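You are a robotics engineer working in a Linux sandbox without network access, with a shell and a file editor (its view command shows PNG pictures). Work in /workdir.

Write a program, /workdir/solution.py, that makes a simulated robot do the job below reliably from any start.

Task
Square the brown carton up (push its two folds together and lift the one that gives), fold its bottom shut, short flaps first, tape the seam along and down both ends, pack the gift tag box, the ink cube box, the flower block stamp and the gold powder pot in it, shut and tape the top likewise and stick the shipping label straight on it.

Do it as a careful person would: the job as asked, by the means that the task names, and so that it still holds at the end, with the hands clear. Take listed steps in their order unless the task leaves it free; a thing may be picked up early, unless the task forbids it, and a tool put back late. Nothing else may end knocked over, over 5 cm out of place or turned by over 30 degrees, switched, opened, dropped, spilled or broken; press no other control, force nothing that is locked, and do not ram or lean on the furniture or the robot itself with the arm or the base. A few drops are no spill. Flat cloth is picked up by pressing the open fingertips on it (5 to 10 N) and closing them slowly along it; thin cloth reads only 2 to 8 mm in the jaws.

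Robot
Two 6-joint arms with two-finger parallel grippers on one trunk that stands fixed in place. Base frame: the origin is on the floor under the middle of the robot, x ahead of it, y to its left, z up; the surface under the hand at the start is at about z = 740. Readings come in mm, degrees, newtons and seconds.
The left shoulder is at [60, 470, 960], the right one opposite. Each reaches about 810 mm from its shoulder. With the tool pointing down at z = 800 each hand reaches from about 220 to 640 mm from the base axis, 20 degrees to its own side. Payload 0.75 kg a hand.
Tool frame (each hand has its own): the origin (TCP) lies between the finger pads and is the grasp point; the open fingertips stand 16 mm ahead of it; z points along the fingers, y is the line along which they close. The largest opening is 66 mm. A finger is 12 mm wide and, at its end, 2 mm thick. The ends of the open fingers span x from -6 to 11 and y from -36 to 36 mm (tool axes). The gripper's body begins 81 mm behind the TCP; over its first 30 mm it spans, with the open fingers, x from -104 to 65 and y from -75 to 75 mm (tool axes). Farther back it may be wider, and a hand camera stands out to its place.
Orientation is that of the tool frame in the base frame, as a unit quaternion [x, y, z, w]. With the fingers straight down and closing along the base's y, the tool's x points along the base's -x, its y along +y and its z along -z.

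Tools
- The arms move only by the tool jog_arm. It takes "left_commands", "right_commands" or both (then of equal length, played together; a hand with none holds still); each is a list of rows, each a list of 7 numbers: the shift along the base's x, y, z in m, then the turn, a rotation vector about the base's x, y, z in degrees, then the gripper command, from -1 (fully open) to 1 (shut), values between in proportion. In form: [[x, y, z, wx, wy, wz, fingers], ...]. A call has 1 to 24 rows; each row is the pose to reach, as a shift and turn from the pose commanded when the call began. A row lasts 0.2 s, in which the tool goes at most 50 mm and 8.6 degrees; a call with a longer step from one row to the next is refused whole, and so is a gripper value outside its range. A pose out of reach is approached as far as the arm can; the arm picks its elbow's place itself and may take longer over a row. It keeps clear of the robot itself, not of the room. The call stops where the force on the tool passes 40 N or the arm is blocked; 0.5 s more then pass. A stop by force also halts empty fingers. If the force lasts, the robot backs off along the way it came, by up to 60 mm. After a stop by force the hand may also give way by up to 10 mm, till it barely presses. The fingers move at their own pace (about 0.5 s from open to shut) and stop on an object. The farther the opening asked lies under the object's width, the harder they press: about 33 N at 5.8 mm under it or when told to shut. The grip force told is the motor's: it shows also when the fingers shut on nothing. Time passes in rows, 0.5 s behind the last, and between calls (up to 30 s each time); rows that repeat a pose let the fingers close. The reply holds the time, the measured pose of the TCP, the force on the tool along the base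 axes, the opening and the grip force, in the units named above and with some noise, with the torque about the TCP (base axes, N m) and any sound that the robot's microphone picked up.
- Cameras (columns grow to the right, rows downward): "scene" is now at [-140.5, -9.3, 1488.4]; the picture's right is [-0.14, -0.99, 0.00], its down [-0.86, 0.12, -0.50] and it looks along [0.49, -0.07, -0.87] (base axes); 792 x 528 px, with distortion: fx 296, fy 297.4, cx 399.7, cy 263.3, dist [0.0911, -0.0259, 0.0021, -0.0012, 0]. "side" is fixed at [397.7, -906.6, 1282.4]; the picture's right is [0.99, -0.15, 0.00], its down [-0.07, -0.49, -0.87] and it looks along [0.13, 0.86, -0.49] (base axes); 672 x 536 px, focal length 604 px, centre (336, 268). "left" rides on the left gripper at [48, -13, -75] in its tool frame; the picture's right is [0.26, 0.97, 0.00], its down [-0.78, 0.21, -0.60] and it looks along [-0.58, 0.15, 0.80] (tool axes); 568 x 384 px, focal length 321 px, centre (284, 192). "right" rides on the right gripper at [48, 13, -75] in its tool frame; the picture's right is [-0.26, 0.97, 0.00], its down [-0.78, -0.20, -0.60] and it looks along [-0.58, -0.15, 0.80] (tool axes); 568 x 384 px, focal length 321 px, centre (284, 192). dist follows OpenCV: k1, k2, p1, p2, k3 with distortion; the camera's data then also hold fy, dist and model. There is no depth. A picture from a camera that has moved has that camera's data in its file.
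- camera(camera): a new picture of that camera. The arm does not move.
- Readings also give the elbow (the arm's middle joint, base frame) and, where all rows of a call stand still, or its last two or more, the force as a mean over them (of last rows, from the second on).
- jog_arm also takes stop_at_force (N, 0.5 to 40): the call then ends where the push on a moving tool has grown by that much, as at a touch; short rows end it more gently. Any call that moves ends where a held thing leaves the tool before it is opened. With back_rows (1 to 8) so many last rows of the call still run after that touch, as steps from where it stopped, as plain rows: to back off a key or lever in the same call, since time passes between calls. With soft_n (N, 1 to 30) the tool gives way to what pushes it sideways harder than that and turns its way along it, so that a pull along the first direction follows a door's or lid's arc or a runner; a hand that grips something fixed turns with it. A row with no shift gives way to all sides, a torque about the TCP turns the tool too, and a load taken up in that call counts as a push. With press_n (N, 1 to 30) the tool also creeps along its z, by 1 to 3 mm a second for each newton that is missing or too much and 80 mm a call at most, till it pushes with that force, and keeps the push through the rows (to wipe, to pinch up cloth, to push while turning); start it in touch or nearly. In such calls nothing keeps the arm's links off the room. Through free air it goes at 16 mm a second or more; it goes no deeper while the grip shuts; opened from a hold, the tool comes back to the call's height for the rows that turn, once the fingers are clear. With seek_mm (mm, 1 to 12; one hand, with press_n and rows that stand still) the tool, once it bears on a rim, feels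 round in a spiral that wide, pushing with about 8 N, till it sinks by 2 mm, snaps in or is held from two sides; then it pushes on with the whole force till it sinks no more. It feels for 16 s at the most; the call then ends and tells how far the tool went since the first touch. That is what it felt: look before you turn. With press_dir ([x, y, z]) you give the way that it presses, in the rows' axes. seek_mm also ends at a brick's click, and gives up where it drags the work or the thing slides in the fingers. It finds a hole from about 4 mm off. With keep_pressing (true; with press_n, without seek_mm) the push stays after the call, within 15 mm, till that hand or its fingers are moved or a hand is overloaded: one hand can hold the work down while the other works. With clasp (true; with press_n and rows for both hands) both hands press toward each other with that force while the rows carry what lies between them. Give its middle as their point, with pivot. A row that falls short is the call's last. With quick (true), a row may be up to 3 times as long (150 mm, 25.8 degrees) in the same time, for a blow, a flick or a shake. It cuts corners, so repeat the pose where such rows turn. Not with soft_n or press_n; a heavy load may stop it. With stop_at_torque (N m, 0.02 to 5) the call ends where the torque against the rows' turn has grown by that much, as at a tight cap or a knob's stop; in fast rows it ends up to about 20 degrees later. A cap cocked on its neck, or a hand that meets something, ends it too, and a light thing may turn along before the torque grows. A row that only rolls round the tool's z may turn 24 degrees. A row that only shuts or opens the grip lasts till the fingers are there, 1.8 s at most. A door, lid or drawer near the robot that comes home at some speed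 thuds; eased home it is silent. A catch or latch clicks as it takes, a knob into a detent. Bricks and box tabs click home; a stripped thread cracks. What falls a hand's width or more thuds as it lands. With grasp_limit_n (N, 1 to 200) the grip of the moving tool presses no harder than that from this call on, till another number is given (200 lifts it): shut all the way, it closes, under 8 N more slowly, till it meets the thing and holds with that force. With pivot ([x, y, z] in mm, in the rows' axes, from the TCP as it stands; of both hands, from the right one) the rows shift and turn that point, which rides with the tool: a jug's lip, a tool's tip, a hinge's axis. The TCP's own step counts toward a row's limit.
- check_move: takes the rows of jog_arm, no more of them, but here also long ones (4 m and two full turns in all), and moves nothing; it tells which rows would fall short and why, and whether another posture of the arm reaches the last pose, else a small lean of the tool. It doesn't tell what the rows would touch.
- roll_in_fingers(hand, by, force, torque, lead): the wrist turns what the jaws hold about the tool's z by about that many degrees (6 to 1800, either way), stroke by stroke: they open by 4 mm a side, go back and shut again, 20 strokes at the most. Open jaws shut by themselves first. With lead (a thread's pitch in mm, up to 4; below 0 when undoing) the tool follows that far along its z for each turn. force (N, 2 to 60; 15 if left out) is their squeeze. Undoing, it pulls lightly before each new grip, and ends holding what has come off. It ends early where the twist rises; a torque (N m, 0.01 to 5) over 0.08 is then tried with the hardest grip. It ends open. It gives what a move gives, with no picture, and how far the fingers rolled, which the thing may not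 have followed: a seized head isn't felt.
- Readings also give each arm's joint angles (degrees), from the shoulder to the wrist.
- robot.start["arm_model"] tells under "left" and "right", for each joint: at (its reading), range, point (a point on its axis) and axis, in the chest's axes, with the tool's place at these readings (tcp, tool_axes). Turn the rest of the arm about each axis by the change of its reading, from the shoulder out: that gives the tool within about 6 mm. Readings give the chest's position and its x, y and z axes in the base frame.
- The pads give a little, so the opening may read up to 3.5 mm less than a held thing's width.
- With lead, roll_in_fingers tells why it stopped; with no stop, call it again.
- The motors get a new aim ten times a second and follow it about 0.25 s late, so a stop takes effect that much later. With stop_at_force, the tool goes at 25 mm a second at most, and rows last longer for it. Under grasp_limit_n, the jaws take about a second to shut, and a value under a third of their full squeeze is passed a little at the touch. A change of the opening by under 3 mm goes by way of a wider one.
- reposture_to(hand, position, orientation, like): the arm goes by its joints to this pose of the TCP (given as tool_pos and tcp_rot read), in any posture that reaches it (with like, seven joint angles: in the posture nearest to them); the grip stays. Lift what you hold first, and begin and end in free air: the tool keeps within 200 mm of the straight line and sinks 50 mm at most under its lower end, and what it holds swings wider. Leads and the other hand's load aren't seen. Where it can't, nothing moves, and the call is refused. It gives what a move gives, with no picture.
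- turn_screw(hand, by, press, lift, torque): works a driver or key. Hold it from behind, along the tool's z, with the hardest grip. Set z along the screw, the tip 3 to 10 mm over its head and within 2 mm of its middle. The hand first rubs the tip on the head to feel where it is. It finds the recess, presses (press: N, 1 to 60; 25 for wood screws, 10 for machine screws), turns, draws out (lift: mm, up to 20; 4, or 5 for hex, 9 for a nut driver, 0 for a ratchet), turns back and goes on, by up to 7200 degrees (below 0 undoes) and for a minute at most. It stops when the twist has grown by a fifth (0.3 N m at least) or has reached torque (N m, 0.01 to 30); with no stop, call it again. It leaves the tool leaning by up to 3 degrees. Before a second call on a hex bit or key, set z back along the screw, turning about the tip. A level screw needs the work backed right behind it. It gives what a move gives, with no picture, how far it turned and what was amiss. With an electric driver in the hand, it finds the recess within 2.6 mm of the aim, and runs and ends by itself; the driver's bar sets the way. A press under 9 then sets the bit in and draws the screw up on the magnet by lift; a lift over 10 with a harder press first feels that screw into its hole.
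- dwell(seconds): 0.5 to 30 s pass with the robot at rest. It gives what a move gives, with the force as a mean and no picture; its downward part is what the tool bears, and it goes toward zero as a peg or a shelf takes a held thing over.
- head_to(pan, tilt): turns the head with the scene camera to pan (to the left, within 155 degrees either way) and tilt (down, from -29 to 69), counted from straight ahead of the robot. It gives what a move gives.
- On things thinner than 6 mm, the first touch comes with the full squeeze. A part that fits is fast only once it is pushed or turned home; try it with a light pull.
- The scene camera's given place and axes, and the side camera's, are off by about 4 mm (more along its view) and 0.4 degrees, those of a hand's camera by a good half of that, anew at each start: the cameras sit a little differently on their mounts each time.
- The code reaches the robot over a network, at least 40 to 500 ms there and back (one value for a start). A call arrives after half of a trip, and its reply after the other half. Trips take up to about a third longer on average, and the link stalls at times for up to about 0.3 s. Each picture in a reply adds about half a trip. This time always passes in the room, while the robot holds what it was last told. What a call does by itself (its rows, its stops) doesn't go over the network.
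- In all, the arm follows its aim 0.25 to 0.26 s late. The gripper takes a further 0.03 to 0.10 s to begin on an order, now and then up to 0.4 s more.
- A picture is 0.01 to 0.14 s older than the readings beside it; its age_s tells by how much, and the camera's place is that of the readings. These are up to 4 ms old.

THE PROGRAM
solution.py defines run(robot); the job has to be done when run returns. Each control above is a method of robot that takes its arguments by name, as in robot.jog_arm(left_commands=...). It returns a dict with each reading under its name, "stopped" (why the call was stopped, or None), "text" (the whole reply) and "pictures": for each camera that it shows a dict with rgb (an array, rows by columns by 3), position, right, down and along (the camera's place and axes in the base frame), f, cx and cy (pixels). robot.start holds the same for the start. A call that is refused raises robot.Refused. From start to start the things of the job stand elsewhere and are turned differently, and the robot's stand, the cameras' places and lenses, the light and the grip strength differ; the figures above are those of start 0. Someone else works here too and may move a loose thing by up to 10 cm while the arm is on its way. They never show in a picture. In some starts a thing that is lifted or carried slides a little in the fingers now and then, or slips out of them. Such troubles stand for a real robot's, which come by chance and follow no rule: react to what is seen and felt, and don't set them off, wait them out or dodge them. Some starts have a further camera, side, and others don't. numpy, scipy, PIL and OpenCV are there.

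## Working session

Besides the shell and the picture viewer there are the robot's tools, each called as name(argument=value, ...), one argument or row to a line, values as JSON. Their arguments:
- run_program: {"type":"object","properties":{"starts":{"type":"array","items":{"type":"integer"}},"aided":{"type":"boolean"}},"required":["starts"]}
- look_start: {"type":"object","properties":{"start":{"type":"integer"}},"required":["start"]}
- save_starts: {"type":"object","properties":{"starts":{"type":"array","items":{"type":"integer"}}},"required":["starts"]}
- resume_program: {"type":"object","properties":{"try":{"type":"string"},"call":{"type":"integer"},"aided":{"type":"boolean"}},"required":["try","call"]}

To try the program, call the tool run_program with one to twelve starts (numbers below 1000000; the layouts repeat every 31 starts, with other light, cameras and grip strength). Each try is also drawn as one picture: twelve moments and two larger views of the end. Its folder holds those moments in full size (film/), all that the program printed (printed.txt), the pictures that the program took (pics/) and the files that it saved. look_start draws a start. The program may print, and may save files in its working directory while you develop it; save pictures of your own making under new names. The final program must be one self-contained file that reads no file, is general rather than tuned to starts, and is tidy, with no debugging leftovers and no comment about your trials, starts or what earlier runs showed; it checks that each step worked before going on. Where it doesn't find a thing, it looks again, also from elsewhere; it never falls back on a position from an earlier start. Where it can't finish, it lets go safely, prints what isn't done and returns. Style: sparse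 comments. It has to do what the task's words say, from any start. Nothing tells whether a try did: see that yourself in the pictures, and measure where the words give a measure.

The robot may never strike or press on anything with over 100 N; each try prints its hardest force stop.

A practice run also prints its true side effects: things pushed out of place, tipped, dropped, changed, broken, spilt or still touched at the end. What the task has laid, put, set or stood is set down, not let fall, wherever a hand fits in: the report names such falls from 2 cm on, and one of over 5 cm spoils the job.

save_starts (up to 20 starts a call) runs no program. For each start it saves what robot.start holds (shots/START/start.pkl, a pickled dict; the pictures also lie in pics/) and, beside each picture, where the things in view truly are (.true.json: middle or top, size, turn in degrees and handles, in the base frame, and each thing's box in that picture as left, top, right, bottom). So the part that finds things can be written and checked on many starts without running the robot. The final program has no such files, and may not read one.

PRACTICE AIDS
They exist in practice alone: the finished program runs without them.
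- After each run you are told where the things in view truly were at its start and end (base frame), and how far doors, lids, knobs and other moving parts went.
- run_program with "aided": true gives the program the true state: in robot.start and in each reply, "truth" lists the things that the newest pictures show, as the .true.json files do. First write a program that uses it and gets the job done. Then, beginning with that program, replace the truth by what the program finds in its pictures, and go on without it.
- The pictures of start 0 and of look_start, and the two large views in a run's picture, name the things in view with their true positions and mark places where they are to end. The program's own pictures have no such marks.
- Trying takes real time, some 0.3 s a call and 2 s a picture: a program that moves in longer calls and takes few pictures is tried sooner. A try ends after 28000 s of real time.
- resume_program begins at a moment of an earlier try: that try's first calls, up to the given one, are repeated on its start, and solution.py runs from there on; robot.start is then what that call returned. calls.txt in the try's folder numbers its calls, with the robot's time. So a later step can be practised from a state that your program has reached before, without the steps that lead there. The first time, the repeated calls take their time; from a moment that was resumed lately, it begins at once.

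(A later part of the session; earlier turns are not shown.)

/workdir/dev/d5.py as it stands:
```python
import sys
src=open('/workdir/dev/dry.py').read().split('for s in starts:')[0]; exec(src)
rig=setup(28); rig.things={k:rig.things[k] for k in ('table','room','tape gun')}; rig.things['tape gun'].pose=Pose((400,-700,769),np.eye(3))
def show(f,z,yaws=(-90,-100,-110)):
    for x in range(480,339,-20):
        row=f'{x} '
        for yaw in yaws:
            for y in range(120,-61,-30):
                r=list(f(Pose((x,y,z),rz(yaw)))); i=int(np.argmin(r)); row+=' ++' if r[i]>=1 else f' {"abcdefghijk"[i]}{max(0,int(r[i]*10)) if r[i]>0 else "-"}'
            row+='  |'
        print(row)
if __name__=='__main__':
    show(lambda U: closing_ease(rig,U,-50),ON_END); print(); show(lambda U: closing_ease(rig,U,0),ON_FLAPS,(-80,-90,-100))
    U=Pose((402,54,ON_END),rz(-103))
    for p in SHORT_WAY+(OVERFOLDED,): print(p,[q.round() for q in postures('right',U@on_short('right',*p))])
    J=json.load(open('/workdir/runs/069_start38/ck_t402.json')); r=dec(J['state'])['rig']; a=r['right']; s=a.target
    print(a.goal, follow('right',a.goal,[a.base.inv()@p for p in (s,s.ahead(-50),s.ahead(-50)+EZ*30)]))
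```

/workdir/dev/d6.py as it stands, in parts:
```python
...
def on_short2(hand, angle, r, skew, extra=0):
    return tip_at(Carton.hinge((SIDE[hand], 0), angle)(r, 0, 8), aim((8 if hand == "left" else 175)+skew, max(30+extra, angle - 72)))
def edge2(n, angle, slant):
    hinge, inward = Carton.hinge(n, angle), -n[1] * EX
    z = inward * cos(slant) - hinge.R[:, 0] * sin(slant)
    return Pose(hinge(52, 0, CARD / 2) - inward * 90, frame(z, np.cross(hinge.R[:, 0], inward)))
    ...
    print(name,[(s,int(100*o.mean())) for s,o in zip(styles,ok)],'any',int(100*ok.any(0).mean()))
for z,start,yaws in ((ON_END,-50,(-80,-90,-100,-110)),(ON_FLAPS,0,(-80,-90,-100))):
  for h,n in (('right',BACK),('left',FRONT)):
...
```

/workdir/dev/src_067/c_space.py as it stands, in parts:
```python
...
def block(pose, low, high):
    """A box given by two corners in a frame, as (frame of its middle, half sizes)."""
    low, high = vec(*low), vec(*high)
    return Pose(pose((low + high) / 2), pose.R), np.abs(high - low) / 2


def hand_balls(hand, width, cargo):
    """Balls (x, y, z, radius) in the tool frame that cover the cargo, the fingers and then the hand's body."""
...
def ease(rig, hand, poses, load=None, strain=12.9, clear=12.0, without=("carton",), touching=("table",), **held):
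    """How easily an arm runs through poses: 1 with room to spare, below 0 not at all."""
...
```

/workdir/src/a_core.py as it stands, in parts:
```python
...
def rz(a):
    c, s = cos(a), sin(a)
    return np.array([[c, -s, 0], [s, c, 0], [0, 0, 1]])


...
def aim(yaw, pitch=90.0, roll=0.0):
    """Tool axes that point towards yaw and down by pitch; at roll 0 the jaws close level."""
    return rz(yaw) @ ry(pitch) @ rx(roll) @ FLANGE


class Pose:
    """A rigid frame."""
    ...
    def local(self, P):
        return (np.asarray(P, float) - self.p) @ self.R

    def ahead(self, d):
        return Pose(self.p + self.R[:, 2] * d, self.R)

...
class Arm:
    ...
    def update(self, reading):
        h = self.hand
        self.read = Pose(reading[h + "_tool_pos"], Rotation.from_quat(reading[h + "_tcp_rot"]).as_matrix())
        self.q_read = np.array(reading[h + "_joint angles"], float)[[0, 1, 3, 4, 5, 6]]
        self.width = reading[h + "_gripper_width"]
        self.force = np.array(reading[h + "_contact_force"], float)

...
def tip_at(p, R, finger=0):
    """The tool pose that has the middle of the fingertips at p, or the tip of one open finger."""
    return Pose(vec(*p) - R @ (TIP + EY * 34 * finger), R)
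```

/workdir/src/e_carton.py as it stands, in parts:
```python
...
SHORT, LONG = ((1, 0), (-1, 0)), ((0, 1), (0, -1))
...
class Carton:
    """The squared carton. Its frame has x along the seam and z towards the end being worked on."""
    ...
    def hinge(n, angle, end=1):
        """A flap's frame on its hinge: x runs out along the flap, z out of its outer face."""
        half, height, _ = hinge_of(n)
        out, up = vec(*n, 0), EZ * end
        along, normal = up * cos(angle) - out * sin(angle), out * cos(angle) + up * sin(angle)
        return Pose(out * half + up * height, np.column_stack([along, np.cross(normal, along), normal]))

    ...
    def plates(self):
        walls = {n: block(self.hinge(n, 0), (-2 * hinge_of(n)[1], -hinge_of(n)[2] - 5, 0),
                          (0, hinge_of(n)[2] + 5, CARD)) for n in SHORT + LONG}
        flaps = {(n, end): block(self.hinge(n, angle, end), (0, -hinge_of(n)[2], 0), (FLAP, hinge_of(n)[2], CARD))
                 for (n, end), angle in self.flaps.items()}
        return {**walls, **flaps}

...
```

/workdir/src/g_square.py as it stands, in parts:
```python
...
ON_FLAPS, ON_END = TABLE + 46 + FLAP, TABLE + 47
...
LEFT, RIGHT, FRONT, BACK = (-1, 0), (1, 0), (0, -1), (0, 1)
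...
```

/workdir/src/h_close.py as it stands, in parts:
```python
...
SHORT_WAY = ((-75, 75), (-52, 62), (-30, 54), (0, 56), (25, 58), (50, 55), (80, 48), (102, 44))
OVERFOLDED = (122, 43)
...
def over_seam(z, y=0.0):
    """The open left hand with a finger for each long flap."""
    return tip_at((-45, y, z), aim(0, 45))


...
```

```bash
cd /workdir; cat > dev/d7.py <<'EOF'
exec(open('/workdir/dev/d6.py').read().split('for z,start')[0])
def f(U,start=-50):
    W=[p for p in SHORT_WAY+(OVERFOLDED,) if p[0]>start-31]
    yield max(ease(rig,'left',[U@tip_at((x,0,zz),aim(90,s)) for x,zz in ((-28,132),(-22,75),(0,37))]) for s in ((90,80,70) if start<0 else (90,80)))
    for h,n in (('right',BACK),('left',FRONT)):
        yield max(ease(rig,h,[(U@edge2(n,start,s)).ahead(-45)]+[U@edge2(n,a,s) for a in np.linspace(start,70,8)]) for s in (20,5,-8))
        yield max(ease(rig,h,[(U@on_short2(h,*W[0],s)).ahead(-20)]+[U@on_short2(h,*p,s) for p in W]) for s in (0,12,24,-12))
    yield ease(rig, "left", [U @ over_seam(125, -20), U @ over_seam(53)])
show(f,ON_END,(-90,-100,-110,-120))
U=Pose((420,60,ON_END),rz(-90))
for s in (20,5,-8): why(rig,'right',[(U@edge2(BACK,-50,s)).ahead(-45)]+[U@edge2(BACK,a,s) for a in np.linspace(-50,70,8)])
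# hand body against the upright flaps
box=Carton(Pose((0,0,0),np.eye(3))); B=hand_balls('left',66,None)
for fl in (0,-45):
  box.flaps.update({(n,1):fl for n in LONG})
  for pitch in (90,80,70,60):
    C=tip_at((0,0,37),aim(90,pitch))(B[:,:3]); out=[]
    for k in (FRONT,(FRONT,1),(BACK,1)):
        p,h=box.plates()[k]; o=np.abs(p.local(C))-h; out.append(round((np.linalg.norm(np.maximum(o,0),axis=1)+np.minimum(o.max(1),0)-B[:,3]).min()))
    p,h=block(box.hinge(BACK,42),(0,-102,0),(75,102,3.5)); o=np.abs(p.local(C))-h; out.append(round((np.linalg.norm(np.maximum(o,0),axis=1)+np.minimum(o.max(1),0)-B[:,3]).min()))
    print(fl,pitch,out)
EOF
python3 dev/d7.py
```

```text
480  b- b- b- b- b1 a- a-  | b1 b4 b6 b8 b9 a1 a-  | d3 d5 d6 d5 d3 d5 a-  | d- d- d- d- d- d- a-  |
460  b- b- b1 b3 b5 a3 a-  | b4 b6 b8 ++ ++ a8 a-  | d4 d6 d7 d7 d6 d6 a-  | d- d- d- d- d- d- a-  |
440  b- b1 b4 b6 b7 a8 a-  | b7 b9 ++ ++ ++ ++ a-  | d5 d6 d8 ++ d9 d7 a5  | d- d- d1 d2 d0 d- d1  |
420  b2 b4 b6 b8 b9 ++ a-  | b9 ++ ++ ++ ++ ++ a6  | d5 d7 d9 ++ ++ d9 d8  | d- d0 d2 d4 d4 d2 d2  |
400  b4 b7 b8 ++ ++ ++ a5  | ++ ++ ++ ++ ++ ++ a9  | d6 d8 ++ ++ ++ ++ ++  | d- d2 d3 d5 d6 d5 d3  |
380  b7 b9 ++ ++ ++ ++ a9  | ++ ++ ++ ++ ++ ++ ++  | d7 d9 ++ ++ ++ ++ ++  | d1 d3 c4 c5 d7 d7 d5  |
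360  d5 d6 d7 d7 d8 ++ ++  | ++ ++ ++ ++ ++ ++ ++  | d8 d9 ++ ++ ++ ++ ++  | d2 c3 c1 c4 c7 ++ d8  |
340  d- d- d- d- d- d- d-  | ++ ++ ++ ++ ++ ++ ++  | d9 ++ ++ ++ ++ ++ ++  | d4 c5 c2 c2 c6 b7 b7  |
    right least -1 n 18 minq4 47.0 gap 78.0 table torque 11.6 [ 21.  66.  44.  80.  80. -57.] [  34.   41.   94.  111.   47. -168.]
    right least 0 n 25 minq4 47.0 gap 47.0 table torque 11.6 [  21.   66.   44. -100.  -80.  123.] [ 38.  45. 104. -40. -58. -51.]
    right least -1 n 18 minq4 64.0 gap 61.0 table torque 11.1 [ 22.  60.  67.  98.  74. -77.] [  31.   49.   88.  113.   65. -171.]
    right least 7 n 25 minq4 64.0 gap 39.0 table torque 11.1 [ 22.  60.  67. -82. -74. 103.] [ 33.  51.  94. -59. -68. -41.]
    right least -1 n 18 minq4 69.0 gap 43.0 table torque 10.8 [ 24.  59.  78. 116.  74. -92.] [  30.   57.   80.  114.   78. -171.]
    right least 8 n 25 minq4 69.0 gap 31.0 table torque 10.8 [ 24.  59.  78. -64. -74.  88.] [ 30.  57.  82. -70. -78. -33.]
0 90 [64, 20, 33, -1]
0 80 [58, 1, 46, 11]
0 70 [50, -10, 63, 22]
0 60 [40, -5, 69, 32]
-45 90 [64, 64, 62, -1]
-45 80 [58, 53, 67, 11]
-45 70 [50, 32, 69, 22]
-45 60 [40, 12, 69, 32]
```

```bash
cd /workdir; for D in runs/069_*; do echo "${D##*/} $(awk '$1>36 && /reposture/{printf "%s ",$1}' $D/calls.txt) | $(grep -o -E '^\[[0-9]+ [0-9]+s\]   text: (left|right) hand out' $D/log.txt | sed -E 's/\[([0-9]+).*text: (.).*/\1\2/' | tr '\n' ' ')"; done; sed -n '376,382p' runs/069_start80/calls.txt | cut -c1-200; awk '/DONE 3/{f=1} f' runs/069_start2/log.txt | grep -v -E 'stops so far|genexpr|pack_goods:|fold_|pinch_|stow|spread|close_in.*(box|stamp|pot)' | sed -E 's/ n[0-9]+ / /; s/ s0 / /; s/ th[0-9?]+//; s/ real.*//; s/\[ *-?0\. +-?0\. +-?[01]\.\]//; s/ +/ /g' | cut -c1-190 | head -70
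```

```text
069_start0  | 
069_start114 490 545  | 488l 489l 501r 
069_start119  | 379l 380l 
069_start12  | 
069_start2 204 293 296 497  | 203l 291l 294r 295r 449l 451l 454l 496l 
069_start38  | 
069_start39 416  | 414l 415l 
069_start45 253 257  | 252l 255r 
069_start54 388  | 387r 
069_start61 460  | 458l 459l 
069_start80 380  | 378l 
069_start87  | 
376 856.2 s camera
377 856.6 s camera
378 861.8 s jog_arm
379 864.4 s jog_arm
380 865.8 s reposture_to
381 867.1 s jog_arm
382 868.3 s jog_arm
[157 381s] DONE 3 fold the bottom
[162 390s] close_in:1474 tape gun True [ 544.7 -285.2] 0 d3 true ([542.0, -288.0, 769.0], -2.0)
[167 403s] text: stopped in row 8 (right hand): the held thing left the tool; the commanded pose is now the measured one
[167 403s] FAILED tape the bottom a move was stopped: stopped in row 8 (right hand): the held thing left the tool; the commanded pose is now the measured one ['tape_seam:2007', 'go:391', 'mo
[169 403s] box [441. 60.] y-90 [90, 90, 90, 90] err [ 1.2 4.5 -0.1] true [89, 89, 88, 88]
[179 430s] recover:2379 q0.62 d4 box [438. 56.] y-92 [93, 93, 45, 69]
[186 445s] close_in:1474 tape gun True [ 544.8 -283.5] 1 d1 true ([543.0, -286.0, 769.0], 0.0)
[203 495s] text: left hand out of reach, approached as far as the arm can: row 2 (row 2: the arm can't take that pose from this posture; short by 13.0 mm and 4.0 degrees)
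[206 496s] lay_tape:1953 q0.64 d8 box [441. -88.] y-45 [93, 93, 45, 78] err [-0.7 1.8 -0.1] true [87, 87, 46, 51]
[211 503s] press_shut:1831 q0.63 d2 box [443. -89.] y-45 [90, 90, 90, 90] err [ 1.2 1.3 -0.1] true [90, 90, 90, 90]
[212 503s] hold [0. 9.3 0. ] tilt 101.7 102
[217 516s] text: heard: rip
[218 520s] text: heard: rip
[219 524s] text: heard: snap
[236 573s] tape_seam:2011 q0.47 d3 box [442. -87.] y-43 [90, 90, 90, 90] err [-2. 1.3 -0.1] true [88, 88, 52, 53]
[236 573s] cover 0.0
[236 573s] FAILED tape the bottom the tape does not cover the seam ['tape_seam:2012', 'require:26'] le[ 1. -1.6 8. ] F[13 -9 0] re[ -2.7 -1.6 -15.9] F[0 0 0]
[238 573s] box [442. -87.] y-43 [90, 90, 90, 90] err [-2. 1.3 -0.1] true [88, 88, 52, 53]
[244 589s] recover:2379 q0.56 d0 box [442. -87.] y-43 [93, 90, 57, 51] err [-2.3 2.4 -0.1] true [88, 88, 52, 53]
[248 600s] lay_tape:1953 q0.61 d0 box [442. -87.] y-43 [93, 93, 54, 51] err [-2.3 1.9 -0.2] true [88, 88, 52, 53]
[255 609s] press_shut:1831 q0.56 d2 box [443. -89.] y-44 [90, 90, 90, 90] err [-0.5 0.1 -0. ] [-1. 0. -1.] true [90, 90, 90, 90]
[256 609s] hold [-12.3 0. -8.7] [-0. -4.3 -0. ] tilt 85.3 87
[261 622s] text: heard: rip
[262 626s] text: heard: rip
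[263 630s] text: heard: rip, rip
[265 638s] text: heard: rip
[269 649s] text: heard: rip, rip, rip
[271 659s] text: heard: rip
[275 671s] text: heard: snap
[281 682s] tape_seam:2011 q0.51 d3 box [440. -88.] y-43 [90, 90, 90, 90] err [-3.2 2. -0.1] true [90, 90, 90, 90]
[281 682s] cover 1.0
[281 682s] DONE 4 tape the bottom
[289 701s] DONE 5 put the gun back
[291 719s] text: left hand out of reach, approached as far as the arm can: row 5 (row 5: joint 6 at its end (1 is at the shoulder); short by 6.0 mm and 3.0 degrees)
[294 728s] text: right hand out of reach, approached as far as the arm can: row 13 (row 13: joint 4 at its end (1 is at the shoulder); short by 7.0 mm and 3.0 degrees)
[295 729s] text: right hand out of reach, approached as far as the arm can: row 1 (row 1: the arm can't take that pose from this posture; short by 11.0 mm and 4.0 degrees)
[298 731s] carry:2081 q0.53 d7 box [433. -90.] y-39 [90, 90, 90, 90] err [-3.1 2.1 -0.4] true [90, 90, '?', '?']
[307 754s] turn_over:2111 q0.65 d7 box [359. -23.] y-101 [-3, 0, 0, -3] err [-4. 2.2 -0.2] true [0, 0, 0, 0]
[307 754s] DONE 6 turn the carton over
[413 981s] DONE 8 pack the goods
[449 1076s] text: left hand out of reach, approached as far as the arm can: row 8 (row 8: the arm would meet the robot's body; short by 4.0 mm and 0.0 degrees)
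[451 1080s] text: left hand out of reach, approached as far as the arm can: row 1 (row 1: the arm would meet the robot's body; short by 9.0 mm and 1.0 degrees)
[454 1082s] text: left hand out of reach, approached as far as the arm can: row 1 (row 1: the arm would meet the robot's body; short by 11.0 mm and 3.0 degrees)
[473 1121s] press_shut:1831 q0.23 d19 box [335. -42.] y-105 [90, 90, 90, 90] err [2.7 4.3 0.3] [-0. 14. 1.] true [79, 87, -47, 26]
[473 1121s] DONE 9 fold the top
[477 1133s] close_in:1474 tape gun True [ 554.6 -288.2] -4 d10 true ([552.0, -291.0, 769.0], -4.0)
[486 1155s] drag_to_site:1941 q0.49 d26 box [309. -43.] y-107 [78, 87, 63, 24] err [-22.6 2.7 0.4] [-0. 14. -0.] true [79, 87, -47, 24]
[496 1183s] text: left hand out of reach, approached as far as the arm can: row 13 (row 13: the arm can't take that pose from this posture; short by 5.0 mm and 2.0 degrees)
[501 1185s] lay_tape:1953 q0.19 d0 box [445. -95.] y-35 [78, 87, 66, 24] err [116.9 -38.2 0.9] [ 2. 15. -19.] true ['?', 23, 87, 78]
[501 1185s] FAILED tape the top the carton is not as it should be ['tape_seam:2010', 'lay_tape:1953', 'track:2545', 'track:1510', 'require:26'] le[-0.1 -0.1 1. ] F[-5 12 0] re[ 3.8 -0.6 -4.4
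[503 1185s] box [445. -95.] y-35 [78, 87, 66, 24] err [116.9 -38.2 0.9] [ 2. 15. -19.] true ['?', 23, 87, 78]
[511 1207s] recover:2379 q0.34 d0 box [445. -95.] y-35 [78, 87, 66, 24]
[511 1207s] FAILED recover the carton is not as it should be ['recover:2379', 'track:2545', 'track:1510', 'require:26'] le[ -0.4 -2. -11.1] F[8 2 2] re[ 1.6 0.1 -9.3] F[-6 -2 -7]
[513 1207s] box [445. -95.] y-35 [78, 87, 66, 24]
[520 1228s] recover:2379 q0.33 d0 box [445. -95.] y-35 [78, 87, 66, 24]
[520 1228s] FAILED recover the carton is not as it should be ['recover:2379', 'track:2545', 'track:1510', 'require:26'] le[-3.8 -1. 2.7] F[8 0 5] re[-0.3 0.3 -0.3] F[-3 -1 -5]
[522 1228s] box [445. -95.] y-35 [78, 87, 66, 24]
[529 1250s] recover:2379 q0.34 d0 box [445. -95.] y-35 [78, 87, 66, 24]
[529 1250s] FAILED recover the carton is not as it should be ['recover:2379', 'track:2545', 'track:1510', 'require:26'] le[-2.2 0.7 0.9] F[8 2 5] re[ 0.2 -0.5 -0.2] F[-2 -1 -5]
[531 1250s] box [445. -95.] y-35 [78, 87, 66, 24]
[531 1250s] GAVE UP tape the top
[547 1298s] box [445. -95.] y-35 [78, 87, 66, 24]
```

```bash
cd /workdir; ls; wc -l src/*; cat build.py
```

```text
build.py
dev
last.sh
logs.sh
mont.py
pics
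runs
shots
solution.py
src
start0
v
   436 src/a_core.py
   318 src/b_view.py
   231 src/c_space.py
   156 src/d_match.py
    81 src/e_carton.py
   293 src/f_things.py
   189 src/g_square.py
   136 src/h_close.py
   208 src/i_tape.py
   207 src/j_pack.py
    81 src/k_label.py
    95 src/z_run.py
  2431 total
import sys,glob,json,os
# build.py final | exp [run ckpt]   env: LAST, SIDE
src=''.join(open(f).read() for f in sorted(glob.glob('/workdir/src/*.py')))
if sys.argv[1]=='final': out=src.rstrip()+'\n'
else:
    res=None
    if len(sys.argv)>2:
        d=sorted(glob.glob(f'/workdir/runs/{sys.argv[2]}*'))[0]; res=open(f'{d}/ck_{sys.argv[3]}.json').read(); j=json.loads(res)
        print('try',d.split('/')[-1],'call',j['calls'],'t',j['t'],[l.strip() for l in open(d+'/calls.txt') if l.split()[0]==str(j['calls'])])
    exp=open(f'/workdir/dev/{sys.argv[1]}.py').read()
    if sys.argv[1]!='full': exp=open('/workdir/dev/full.py').read()+exp
    exp=exp.replace('%FIRST%',os.environ.get('FIRST','0')).replace('%LAST%',os.environ.get('LAST','99')).replace('%MAXC%',os.environ.get('MAXC','900')).replace('%SIDE%',os.environ.get('SIDE','1'))
    out=src+f'RESUME={res!r}\n'+open('/workdir/dev/devtools.py').read()+exp
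    out+='''
_run=run
def run(robot):
    try: _run(robot)
    except Exception as e:
        log('CRASH',repr(e),[f'{f.name}:{f.lineno}' for f in traceback.extract_tb(e.__traceback__)][1:])
'''
compile(out,'s','exec'); open('/workdir/solution.py','w').write(out)
```

```bash
cd /workdir; cat src/a_core.py src/c_space.py
```

```text
import contextlib
import copy

import cv2
import numpy as np
from scipy.spatial.distance import cdist
from scipy.spatial.transform import Rotation

TABLE = 740.0
HANDS = ("left", "right")
SIDE = {"left": -1, "right": 1}
OPEN, SHUT = -1.0, 1.0
EX, EY, EZ = np.eye(3)


class Failed(Exception):
    """A step could not be done."""


class Stopped(Failed):
    """The robot ended a move by itself."""


def require(ok, complaint):
    if not ok:
        raise Failed(complaint)


# ---------------------------------------------------------------- geometry

def vec(*v):
    return np.array(v, float)


def unit(v):
    return np.asarray(v, float) / np.linalg.norm(v)


def wrap(a, period=360.0):
    return (a + period / 2) % period - period / 2


def cos(a):
    return np.cos(np.radians(a))


def sin(a):
    return np.sin(np.radians(a))


def heading(v):
    return np.degrees(np.arctan2(v[1], v[0]))


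def rx(a):
    c, s = cos(a), sin(a)
    return np.array([[1, 0, 0], [0, c, -s], [0, s, c]])


def ry(a):
    c, s = cos(a), sin(a)
    return np.array([[c, 0, s], [0, 1, 0], [-s, 0, c]])


def rz(a):
    c, s = cos(a), sin(a)
    return np.array([[c, -s, 0], [s, c, 0], [0, 0, 1]])


def turn(v):
    return cv2.Rodrigues(np.radians(np.asarray(v, float)))[0]


def turn_of(R):
    return Rotation.from_matrix(R).as_rotvec(degrees=True)


def frame(z, y):
    """Tool axes with the fingers along z, closing as nearly as possible along y."""
    z = unit(z)
    y = unit(np.asarray(y, float) - z * np.dot(y, z))
    return np.column_stack([np.cross(y, z), y, z])


FLANGE = np.array([[0, 0, 1.0], [0, 1, 0], [-1, 0, 0]])


def aim(yaw, pitch=90.0, roll=0.0):
    """Tool axes that point towards yaw and down by pitch; at roll 0 the jaws close level."""
    return rz(yaw) @ ry(pitch) @ rx(roll) @ FLANGE


class Pose:
    """A rigid frame."""

    def __init__(self, p, R):
        self.p, self.R = np.asarray(p, float), np.asarray(R, float)

    def __call__(self, *local):
        return np.asarray(local[0] if len(local) == 1 else local, float) @ self.R.T + self.p

    def __matmul__(self, other):
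        return Pose(self(other.p), self.R @ other.R)

    def __add__(self, shift):
        return Pose(self.p + shift, self.R)

    def __sub__(self, shift):
        return Pose(self.p - shift, self.R)

    def inv(self):
        return Pose(-self.p @ self.R, self.R.T)

    def local(self, P):
        return (np.asarray(P, float) - self.p) @ self.R

    def ahead(self, d):
        return Pose(self.p + self.R[:, 2] * d, self.R)

    def turned(self, R, about):
        return Pose(about + R @ (self.p - about), R @ self.R)

    def towards(self, other, t):
        return Pose(self.p + (other.p - self.p) * t, turn(turn_of(other.R @ self.R.T) * t) @ self.R)

    def apart(self, other):
        return np.linalg.norm(other.p - self.p), np.linalg.norm(turn_of(other.R @ self.R.T))

    @property
    def yaw(self):
        return heading(self.R[:, 0])


WORLD = Pose(np.zeros(3), np.eye(3))


def gauss_newton(residual, x, steps=6, robust=None, h=1e-3):
    """Least squares; robust gives a Cauchy scale per residual. Returns x, residuals, covariance."""
    x = np.array(x, float)
    for step in range(steps):
        e = residual(x)
        J = np.stack([(residual(x + d * h) - e) / h for d in np.eye(len(x))], 1)
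        w = np.ones(len(e)) if robust is None else 1 / (1 + (e / (robust * (3 if step < steps // 3 else 1))) ** 2)
        H = J.T @ (J * w[:, None]) + 1e-9 * np.eye(len(x))
        x -= np.linalg.solve(H, J.T @ (w * e))
    return x, residual(x), np.linalg.inv(H)


# ---------------------------------------------------------------- arms

SHOULDER = {"left": vec(60, 470, 960), "right": vec(60, -470, 960)}
UPPER_ARM, FOREARM, HAND = vec(59.55, 0, 300), 300.0, 200.0
Q_LOW, Q_HIGH = vec(-175, -104, 18, -175, -105, -175), vec(175, 70, 178, 175, 126, 175)
SAG = vec(0, 0.16, 0.09, 0.2, 0.4, 0.5)
FLEX = vec(0, 0, 0.02, 0.2, 0.1, 0.1)
FRICTION = vec(0.13, 0.52, 0.5, 0.2, 0.22, 0.3)
LOAD_FRICTION = vec(0, 0.076, 0, 0, 0, 0)
COMPLIANCE = vec(0.34, 0.2, 0.14, 0.7, 0.4, 0.6)
TIP = vec(2.5, 0, 16)
NOTHING = np.zeros(3)


def chain(hand, q):
    """The tool's pose, the joints' axes and a point on each axis."""
    s, base = SIDE[hand], SHOULDER[hand]
    R0 = rz(s * q[0])
    elbow = base + R0 @ ry(q[1]) @ UPPER_ARM
    R2 = R0 @ ry(q[1] + q[2] - 90)
    wrist = elbow + R2[:, 0] * FOREARM
    R3 = R2 @ rx(s * q[3])
    R4 = R3 @ ry(q[4])
    axes = np.array([s * EZ, R0[:, 1], R0[:, 1], s * R2[:, 0], R3[:, 1], s * R4[:, 0]])
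    points = np.array([base, base, elbow, wrist, wrist, wrist])
    return Pose(wrist + R4[:, 0] * HAND, R4 @ rx(s * q[5]) @ FLANGE), axes, points


def forward(hand, q):
    return chain(hand, q)[0]


def postures(hand, pose):
    """Both joint solutions for a pose (wrist bent down, bent up); none if it is too far."""
    s = SIDE[hand]
    w = pose.p - pose.R[:, 2] * HAND - SHOULDER[hand]
    upper, offset = np.linalg.norm(UPPER_ARM), np.degrees(np.arctan2(UPPER_ARM[0], UPPER_ARM[2]))
    c = (w @ w - upper ** 2 - FOREARM ** 2) / (2 * upper * FOREARM)
    if abs(c) > 1:
        return []
    bend = np.degrees(np.arccos(c))
    q1 = heading([w[2], np.hypot(w[0], w[1])]) - heading([upper + FOREARM * c, FOREARM * sin(bend)]) - offset
    q2 = bend + offset
    M = (rz(heading(w)) @ ry(q1 + q2 - 90)).T @ pose.R @ FLANGE.T
    q3, q5 = heading([-M[2, 0], M[1, 0]]), heading([M[0, 2], M[0, 1]])
    q4 = np.degrees(np.arccos(np.clip(M[0, 0], -1, 1)))
    return [vec(s * heading(w), q1, q2, s * wrap(q3 + k), q4 * (-1 if k else 1), s * wrap(q5 + k)) for k in (0, 180)]


def room(q):
    """Degrees left to the nearest joint limit."""
    return min((q - Q_LOW).min(), (Q_HIGH - q).min())


def inverse(hand, pose, near=None):
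    found = postures(hand, pose)
    if near is None:
        found = found[:1]
    if not found:
        return None
    q = found[0] if near is None else min(found, key=lambda q: np.abs(q - near).sum())
    return q if room(q) > 0 else None


def weight_torque(hand, q, load=None):
    """Gravity's torque on each joint; load is (kg, point in the tool frame)."""
    tool, axes, points = chain(hand, q)
    base, elbow, wrist = points[0], points[2], points[3]
    masses = [(0.8, (base + 2 * elbow) / 3, 2), (0.4, 0.6 * elbow + 0.4 * wrist, 3),
              (0.4, 0.2 * elbow + 0.8 * wrist, 4), (0.9, tool(0, 0, -110), 6), (0.15, tool(-80, 0, -100), 6)]
    if load:
        masses.append((load[0], tool(load[1]), 6))
    torque = np.zeros(6)
    for kg, place, joints in masses:
        d = place - points[:joints]
        torque[:joints] += kg * 0.00981 * (d[:, 0] * axes[:joints, 1] - d[:, 1] * axes[:joints, 0])
    return torque


class Arm:
    """One arm's calibration, and the commands that make up for its sag and friction."""

    def __init__(self, hand, reading):
        self.hand = hand
        self.offset = np.zeros(6)
        self.base = self.mount = WORLD
        self.load = self.cargo = self.held = self.hold = None
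        self.grip, self.push, self.contact = OPEN, NOTHING, TIP
        self.way = np.zeros(6)
        self.trim = np.zeros(6)
        self.update(reading)
        self.command = self.read
        self.goal = self.q

    def update(self, reading):
        h = self.hand
        self.read = Pose(reading[h + "_tool_pos"], Rotation.from_quat(reading[h + "_tcp_rot"]).as_matrix())
        self.q_read = np.array(reading[h + "_joint angles"], float)[[0, 1, 3, 4, 5, 6]]
        self.width = reading[h + "_gripper_width"]
        self.force = np.array(reading[h + "_contact_force"], float)

    @property
    def q(self):
        return self.q_read + self.offset + FLEX * weight_torque(self.hand, self.q_read, self.load)

    @property
    def pose(self):
        """Where the tool truly is."""
        fine = forward(self.hand, self.q_read).inv() @ self.read
        return self.place(self.q) @ fine

    @property
    def tip(self):
        return self.pose(TIP)

    @property
    def target(self):
        """Where the tool was last meant to go."""
        return self.place(self.goal)

    def place(self, q):
        return self.base @ forward(self.hand, q)

    def solve(self, pose, near):
        q = inverse(self.hand, self.base.inv() @ pose, near)
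        require(q is not None, f"the {self.hand} arm does not reach {np.round(pose.p)}")
        return q

    def motor_angles(self, q, way, push=NOTHING):
        g = weight_torque(self.hand, q, self.load)
        tool, axes, points = chain(self.hand, q)
        effort = (axes * np.cross(tool(self.contact) - points, push)).sum(1) / 1000
        return (q - self.offset - (SAG + FLEX) * g + way * (FRICTION + LOAD_FRICTION * np.abs(g))
                + COMPLIANCE * effort + self.trim)

    def release(self):
        """Forgets what the hand held, and returns it."""
        thing, self.held, self.cargo, self.load, self.contact = self.held, None, None, None, TIP
        return thing

    def halted(self):
        """After a stop the robot commands the pose that keeps the arm where it is."""
        self.goal, self.way, self.trim, self.push = self.q, np.zeros(6), np.zeros(6), NOTHING
        self.command = forward(self.hand, self.motor_angles(self.q, self.way))

    def plan(self, track):
        """The command poses and friction directions for a run of (true joint angles, grip, push)."""
        way, before, out = self.way, self.goal, []
        for q, _, push in track:
            way = np.clip(way + (q - before) / 0.08, -1, 1)
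            out.append((forward(self.hand, self.motor_angles(q, way, push)), way))
            before = q
        return out


class Rig:
    """The robot in true coordinates."""

    def __init__(self, robot):
        self.robot = robot
        self.arms = {h: Arm(h, robot.start) for h in HANDS}
        self.head = WORLD
        self.mat = None
        self.things, self.tints, self.heard = {}, {}, ""

    def __getitem__(self, hand):
        return self.arms[hand]

    def call(self, name, **args):
        reply = getattr(self.robot, name)(**args)
        if "left_tool_pos" in reply:
            for arm in self.arms.values():
                arm.update(reply)
        self.heard += "".join(line for line in reply["text"].splitlines() if line.startswith("heard"))
        return reply

    def look(self, name):
        view = View(self.call("camera", camera=name)["pictures"][name], self.tints.get(name))
        view.name, self.tints[name] = name, view.tint
        if name == "scene":
            view.pose = view.pose @ self.head
        else:
            arm = self[name]
            view.on_tool = arm.read.inv() @ view.pose
            view.pose = arm.pose @ view.on_tool @ arm.mount
        return view

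    def move(self, *stops, speed=25.0, spin=6.0, hold=1, **options):
        """Straight moves through stops, each {hand: pose or (pose, grip, push)}; mm and degrees a row."""
        hands = [h for h in HANDS if any(h in stop for stop in stops)]
        tracks = {h: [(self[h].goal, self[h].grip, self[h].push)] for h in hands}
        for stop in stops:
            legs, rows = {}, 1
            for h in hands:
                q, grip, push = tracks[h][-1]
                given = stop[h] if isinstance(stop.get(h), tuple) else (stop.get(h),)
                pose, new_grip, new_push = (given + (None, None))[:3]
                if new_push is None:
                    new_push = push if pose is None else NOTHING
                start = self[h].place(q)
                legs[h] = (start, pose or start, grip if new_grip is None else new_grip, push, new_push)
                far, angle = start.apart(legs[h][1])
                rows = max(rows, far / speed, angle / spin, np.linalg.norm(new_push - push) / 6)
            rows = int(np.ceil(rows - 1e-3))
            for h, (start, end, grip, push, new_push) in legs.items():
                for t in np.arange(1, rows + 1) / rows:
                    q = self[h].solve(start.towards(end, t), tracks[h][-1][0])
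                    tracks[h].append((q, grip, push + (new_push - push) * t))
        self.play({h: track[1:] for h, track in tracks.items()}, hold, **options)

    def play(self, tracks, hold, **options):
        """Sends rows of (true joint angles, grip, push)."""
        plans = {h: self[h].plan(track) for h, track in tracks.items()}
        rows, before = [], {h: self[h].command for h in tracks}
        for i in range(len(next(iter(tracks.values())))):
            steps = [before[h].apart(plans[h][i][0]) for h in tracks]
            parts = int(max(max(far / 49, angle / 8.4) for far, angle in steps)) + 1
            for t in np.arange(1, parts + 1) / parts:
                rows.append({h: (before[h].towards(plans[h][i][0], t), plans[h][i][1], *tracks[h][i]) for h in tracks})
            before = {h: plans[h][i][0] for h in tracks}
        rows += rows[-1:] * hold
        while rows:
            count = 0
            while count < min(24, len(rows)) and all(self[h].command.apart(rows[count][h][0])[1] < 170 for h in tracks):
                count += 1
            batch, rows = rows[:count], rows[count:]
            commands = {}
            for h in tracks:
                origin = self[h].command
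                commands[h + "_commands"] = [
                    [*map(float, (row[h][0].p - origin.p) / 1000), *map(float, turn_of(row[h][0].R @ origin.R.T)),
                     float(row[h][3])] for row in batch]
            reply = self.call("jog_arm", **commands, **options)
            for h in tracks:
                arm = self[h]
                arm.command, arm.way, arm.goal, arm.grip, arm.push = batch[-1][h]
            if reply["stopped"]:
                for arm in self.arms.values():
                    arm.halted()
                raise Stopped(f"a move was stopped: {reply['stopped']}")

    def go(self, hand, *poses, grip=None, push=None, **options):
        self.move(*[{hand: (pose, grip, push)} for pose in poses], **options)

    def jaws(self, hand, grip, rows=3, **options):
        self.move({hand: (None, grip)}, hold=rows, **options)

    def settle(self, *hands, within=2.0, tries=2):
        """In free air, takes out what is left between where the hands are and where they should be."""
        for _ in range(tries):
            off = [h for h in hands if self[h].pose.apart(self[h].target)[0] > within]
            if not off:
                break
            for h in off:
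                arm = self[h]
                error = arm.goal - arm.q
                back = (error * arm.way < 0) & (np.abs(error) > 0.15)
                arm.trim = np.clip(arm.trim + 0.7 * error, -2.5, 2.5)
                arm.way = np.where(back, 0.7 * np.sign(error), arm.way)
            self.play({h: [(self[h].goal, self[h].grip, NOTHING)] for h in off}, 1)

    def swing(self, hand, pose, near=None):
        """Goes by the joints, in free air."""
        arm = self[hand]
        q = arm.solve(pose, near)
        arm.trim, arm.push = np.zeros(6), NOTHING
        way = np.clip(q - arm.q, -1, 1)
        motors = arm.motor_angles(q, way)
        command = forward(hand, motors)
        reply = self.call("reposture_to", hand=hand, position=list(map(float, command.p)),
                          orientation=list(map(float, Rotation.from_matrix(command.R).as_quat())),
                          like=list(map(float, np.insert(motors, 2, 0))))
        arm.command, arm.goal, arm.way = command, q, way
        if reply["stopped"]:
            arm.halted()
            raise Stopped(f"a move was stopped: {reply['stopped']}")


def opening(mm):
    """The gripper command for an opening."""
    return float(np.clip(1 - mm / 33.0, -1, 1))


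def tip_at(p, R, finger=0):
    """The tool pose that has the middle of the fingertips at p, or the tip of one open finger."""
    return Pose(vec(*p) - R @ (TIP + EY * 34 * finger), R)


# ---------------------------------------------------------------- keeping clear

def block(pose, low, high):
    """A box given by two corners in a frame, as (frame of its middle, half sizes)."""
    low, high = vec(*low), vec(*high)
    return Pose(pose((low + high) / 2), pose.R), np.abs(high - low) / 2


def hand_balls(hand, width, cargo):
    """Balls (x, y, z, radius) in the tool frame that cover the cargo, the fingers and then the hand's body."""
    balls = [] if cargo is None else list(cargo)
    for z in (13, 4, -8, -22, -38, -55, -72):
        radius = min(2.5 + (16 - z) * 0.16, 12)
        spread = min(6 + (16 - z) * 0.3, 27) - radius
        balls += [(1.5 + a * spread, b * (width / 2 + radius - 1), z, radius) for a in (-1, 1) for b in (-1, 1)]
    balls += [(x, y, -97, 16) for x in (-8, 10) for y in np.linspace(-61, 61, 7)]
    s = SIDE[hand]
    balls += [(52, 13 * s, -92, 15), (32, 13 * s, -100, 10), (-10, 0, -135, 29), (-5, 0, -168, 29), (0, 0, -200, 33),
              (-55, 0, -138, 17), (-88, -6, -126, 26), (-88, 6, -126, 26)]
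    return np.array(balls, float)


BODY = 22


def arm_balls(arm, q, local):
    tool, _, points = chain(arm.hand, q)
    forearm = points[3] + np.linspace(0.12, 1, 9)[:, None] * (points[2] - points[3])
    return arm.base(np.r_[tool(local[:, :3]), forearm]), np.r_[local[:, 3], 38, 40, 38, np.full(6, 30.0)]


def obstacles(rig, without):
    """(name, frame, half sizes) of each block of the room and of the things."""
    return [(name, *part) for name, thing in rig.things.items() if name not in without
            for part in (thing if isinstance(thing, list) else thing.blocks())]


class Space:
    """What one arm has to keep clear of; its fingers and cargo may meet what is named in touching."""

    def __init__(self, rig, hand, without=(), touching=(), other=True, width=66, cargo=None):
        self.hand, self.arm = hand, rig[hand]
        self.local = hand_balls(hand, width, self.arm.cargo if cargo is None else cargo)
        self.names, frames, halves = zip(*obstacles(rig, without))
        self.axes, self.middles = np.array([f.R for f in frames]), np.array([f.p @ f.R for f in frames])
        self.halves = np.array(halves)
        self.allowed = np.outer(np.isin(self.names, touching), np.arange(len(self.local) + 9) < len(self.local) - BODY)
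        mate = rig[HANDS[hand == "left"]]
        self.other = arm_balls(mate, mate.q, hand_balls(mate.hand, mate.width, mate.cargo)) if other else None

    def gaps(self, q):
        """The distance to each block and to the other arm."""
        centres, radii = arm_balls(self.arm, q, self.local)
        out = np.abs(centres @ self.axes - self.middles[:, None]) - self.halves[:, None]
        gaps = np.linalg.norm(np.maximum(out, 0), axis=2) + np.minimum(out.max(2), 0) - radii
        gaps = np.where(self.allowed, 999, gaps).min(1)
        if self.other is None:
            return gaps
        return np.r_[gaps, (cdist(centres, self.other[0]) - radii[:, None] - self.other[1]).min()]

    def detour(self, q, other, rng):
        """Random joint angles near q: with the hand drawn back and up, or some joints on their way to other."""
        if rng.random() < 0.4:
            return q + ((other - q) * rng.random(6) + rng.normal(vec(0, -12, -8, 0, 0, 0), 14)) * rng.uniform(0.2, 1)
        pose = forward(self.hand, q)
        shift = (-pose.R[:, 2] * rng.uniform(0, 90) + EZ * rng.uniform(0, 90) + rng.normal(0, 20, 3)
                 + unit(SHOULDER[self.hand] - pose.p) * rng.uniform(0, 70))
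        via = inverse(self.hand, pose + shift * rng.uniform(0.3, 1), q)
        if via is not None and rng.random() < 0.4:
            via[3:] += (other - via)[3:] * rng.random(3)
        return via

    def route(self, start, goal, margin=25.0):
        """Joint angles to pass through; the margin shrinks near ends that are themselves close to something."""
        ends = [(q, self.gaps(q)) for q in (start, goal)]

        def free(a, b):
            way = joint_line(a, b, 14)
            for q in way[np.argsort(-np.arange(len(way)) * 0.618 % 1)]:
                need = np.min([g - 2 + 0.15 * np.abs((q - e) * LEVER).sum() for e, g in ends], axis=0)
                if (self.gaps(q) < np.minimum(need, margin)).any():
                    return False
            return True

        if free(start, goal):
            return [goal]
        rng = np.random.default_rng(0)
        trees = [[[start]], [[goal]]]
        for attempt in range(1500):
            if attempt % 300 == 299:
                margin = max(margin * 0.7, 8)
            side = int(len(trees[0]) > len(trees[1])) if rng.random() < 0.7 else rng.integers(2)
            path = trees[side][rng.integers(len(trees[side]))]
            via = self.detour(path[-1], (goal, start)[side], rng)
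            if via is None or abs(via[4]) < 12 or room(via) < 3 or not free(path[-1], via):
                continue
            trees[side].append(path + [via])
            for mate in sorted(trees[1 - side], key=lambda p: len(p) + rng.random())[:4] + trees[1 - side][-2:]:
                if free(via, mate[-1]):
                    whole = path + [via] + mate[::-1]
                    whole = whole[::-1] if side else whole
                    short = [start]
                    while len(whole) > 1:
                        whole = whole[next(i for i in range(len(whole) - 1, 0, -1)
                                           if i == 1 or free(whole[0], whole[i])):]
                        short.append(whole[0])
                    return short[1:]
        raise Failed(f"no free way for the {self.hand} arm")


LEVER = vec(7, 6, 5, 2, 3, 1)


def joint_line(a, b, step):
    """Joint angles from a to b; where the wrist passes through straight, the other joints wait."""
    corners = [a, b]
    if a[4] * b[4] < 0:
        middle = a + (b - a) * a[4] / (a[4] - b[4])
        corners[1:1] = [middle + np.eye(6)[4] * 11 * np.sign(end[4]) for end in (a, b)]
    out = []
    for a, b in zip(corners, corners[1:]):
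        count = int(max(np.abs((b - a) * LEVER).sum() / step, np.abs(b - a).max() / 8)) + 1
        out += [a + (b - a) * t for t in np.arange(1, count + 1) / count]
    return np.array(out)


def follow(hand, q, poses):
    """The joint angles along straight moves through poses, and the least room to limits and wrist flips."""
    track, least = [q], room(q)
    for a, b in zip(poses, poses[1:]):
        far, angle = a.apart(b)
        count = int(max(far / 20, angle / 8)) + 1
        for t in np.arange(1, count + 1) / count:
            q = inverse(hand, a.towards(b, t), track[-1])
            if q is None:
                return track, -1
            least = min(least, room(q), 35 - np.abs(q - track[-1]).max(), abs(q[4]) + 2)
            track.append(q)
    return track, least


def runs(arm, poses):
    """The ways in which an arm can follow poses."""
    poses = [arm.base.inv() @ pose for pose in poses]
    found = (follow(arm.hand, q, poses) for q in postures(arm.hand, poses[0]))
    return (run for run in found if run[1] > 1)


def posture_for(rig, hand, poses):
    """The posture in which to begin a run of poses, or None; of the roomy ones, the nearest."""
    rated = [(min(least, 15) - np.abs(track[0] - rig[hand].q).sum() / 50, track[0]) for track, least in runs(rig[hand], poses)]
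    return max(rated, key=lambda r: r[0])[1] if rated else None


def travel(rig, hand, *poses, grip=None, margin=25.0):
    """Goes through free air to the first pose, in a posture that suits the poses after it."""
    arm = rig[hand]
    goal = posture_for(rig, hand, poses)
    require(goal is not None, f"the {hand} arm does not reach {np.round(poses[0].p)}")
    grip = arm.grip if grip is None else grip
    route = [arm.goal] + Space(rig, hand, width=max(arm.width, 33 * (1 - grip))).route(arm.goal, goal, margin)
    arm.trim = np.zeros(6)
    rig.play({hand: [(q, grip, NOTHING) for a, b in zip(route, route[1:]) for q in joint_line(a, b, 55)]}, 1)
    if np.abs(arm.q - goal).max() > 20:
        rig.swing(hand, poses[0], goal)


def park(rig, *hands):
    for hand in hands:
        if rig[hand].target.apart(rest_pose(hand))[0] > 5:
            travel(rig, hand, rest_pose(hand))


# ---------------------------------------------------------------- choosing among ways

def ease(rig, hand, poses, load=None, strain=12.9, clear=12.0, without=("carton",), touching=("table",), **held):
    """How easily an arm runs through poses: 1 with room to spare, below 0 not at all."""
    best, space = -1, None
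    for track, least in runs(rig[hand], poses):
        space = space or Space(rig, hand, without, touching, False, **held)
        track = track[::2] + track[-1:]
        gap = min(space.gaps(q).min() for q in track)
        torque = max(abs(weight_torque(hand, q, load)[1]) for q in track)
        best = max(best, min(least / 12, (gap + 3) / (clear + 3), (strain - torque) / 1.2))
        if best >= 1:
            break
    return best


def choose(options, rate, purpose):
    """The first option whose ratings all reach 1, else the one whose worst rating is best."""
    best, chosen = 0, None
    for option in options:
        least = 1
        for rating in rate(option):
            least = min(least, rating)
            if least <= best:
                break
        else:
            best, chosen = least, option
            if best == 1:
                break
    require(chosen is not None, f"there is no room {purpose}")
    return chosen


def spots(x, y, z, yaws, reach=130, step=20):
    """Level frames round a favourite place; the nearer ones and the first yaws come first."""
    offsets = np.arange(-(reach // step), reach // step + 1) * step
    ranked = sorted((np.hypot(a, b) + 2 * abs(yaw - yaws[0]), a, b, yaw) for a in offsets for b in offsets
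                    for yaw in yaws if np.hypot(a, b) <= reach)
    return [Pose((x + a, y + b, z), rz(yaw)) for _, a, b, yaw in ranked]


def footprints(rig, *without):
    """Points round the foot of all that stands on the table."""
    return np.concatenate([pose(rectangle(*half[:2], 0, 12)[:, 0])
                           for _, pose, half in obstacles(rig, ("table", "carton") + without)])


def floor_gap(points, pose, half):
    """How far a level rectangle keeps from the points."""
    out = np.abs(pose.local(points)[..., :2]) - half
    return (np.linalg.norm(np.maximum(out, 0), axis=-1) + np.minimum(out.max(-1), 0)).min(-1)


def overhang(rig, pose, half):
    """How far a level rectangle sticks out over the mat's near rim."""
    return -MAT[0] - rig.mat.local(pose(rectangle(*half, 0)[:, 0]))[:, 0].min()
```

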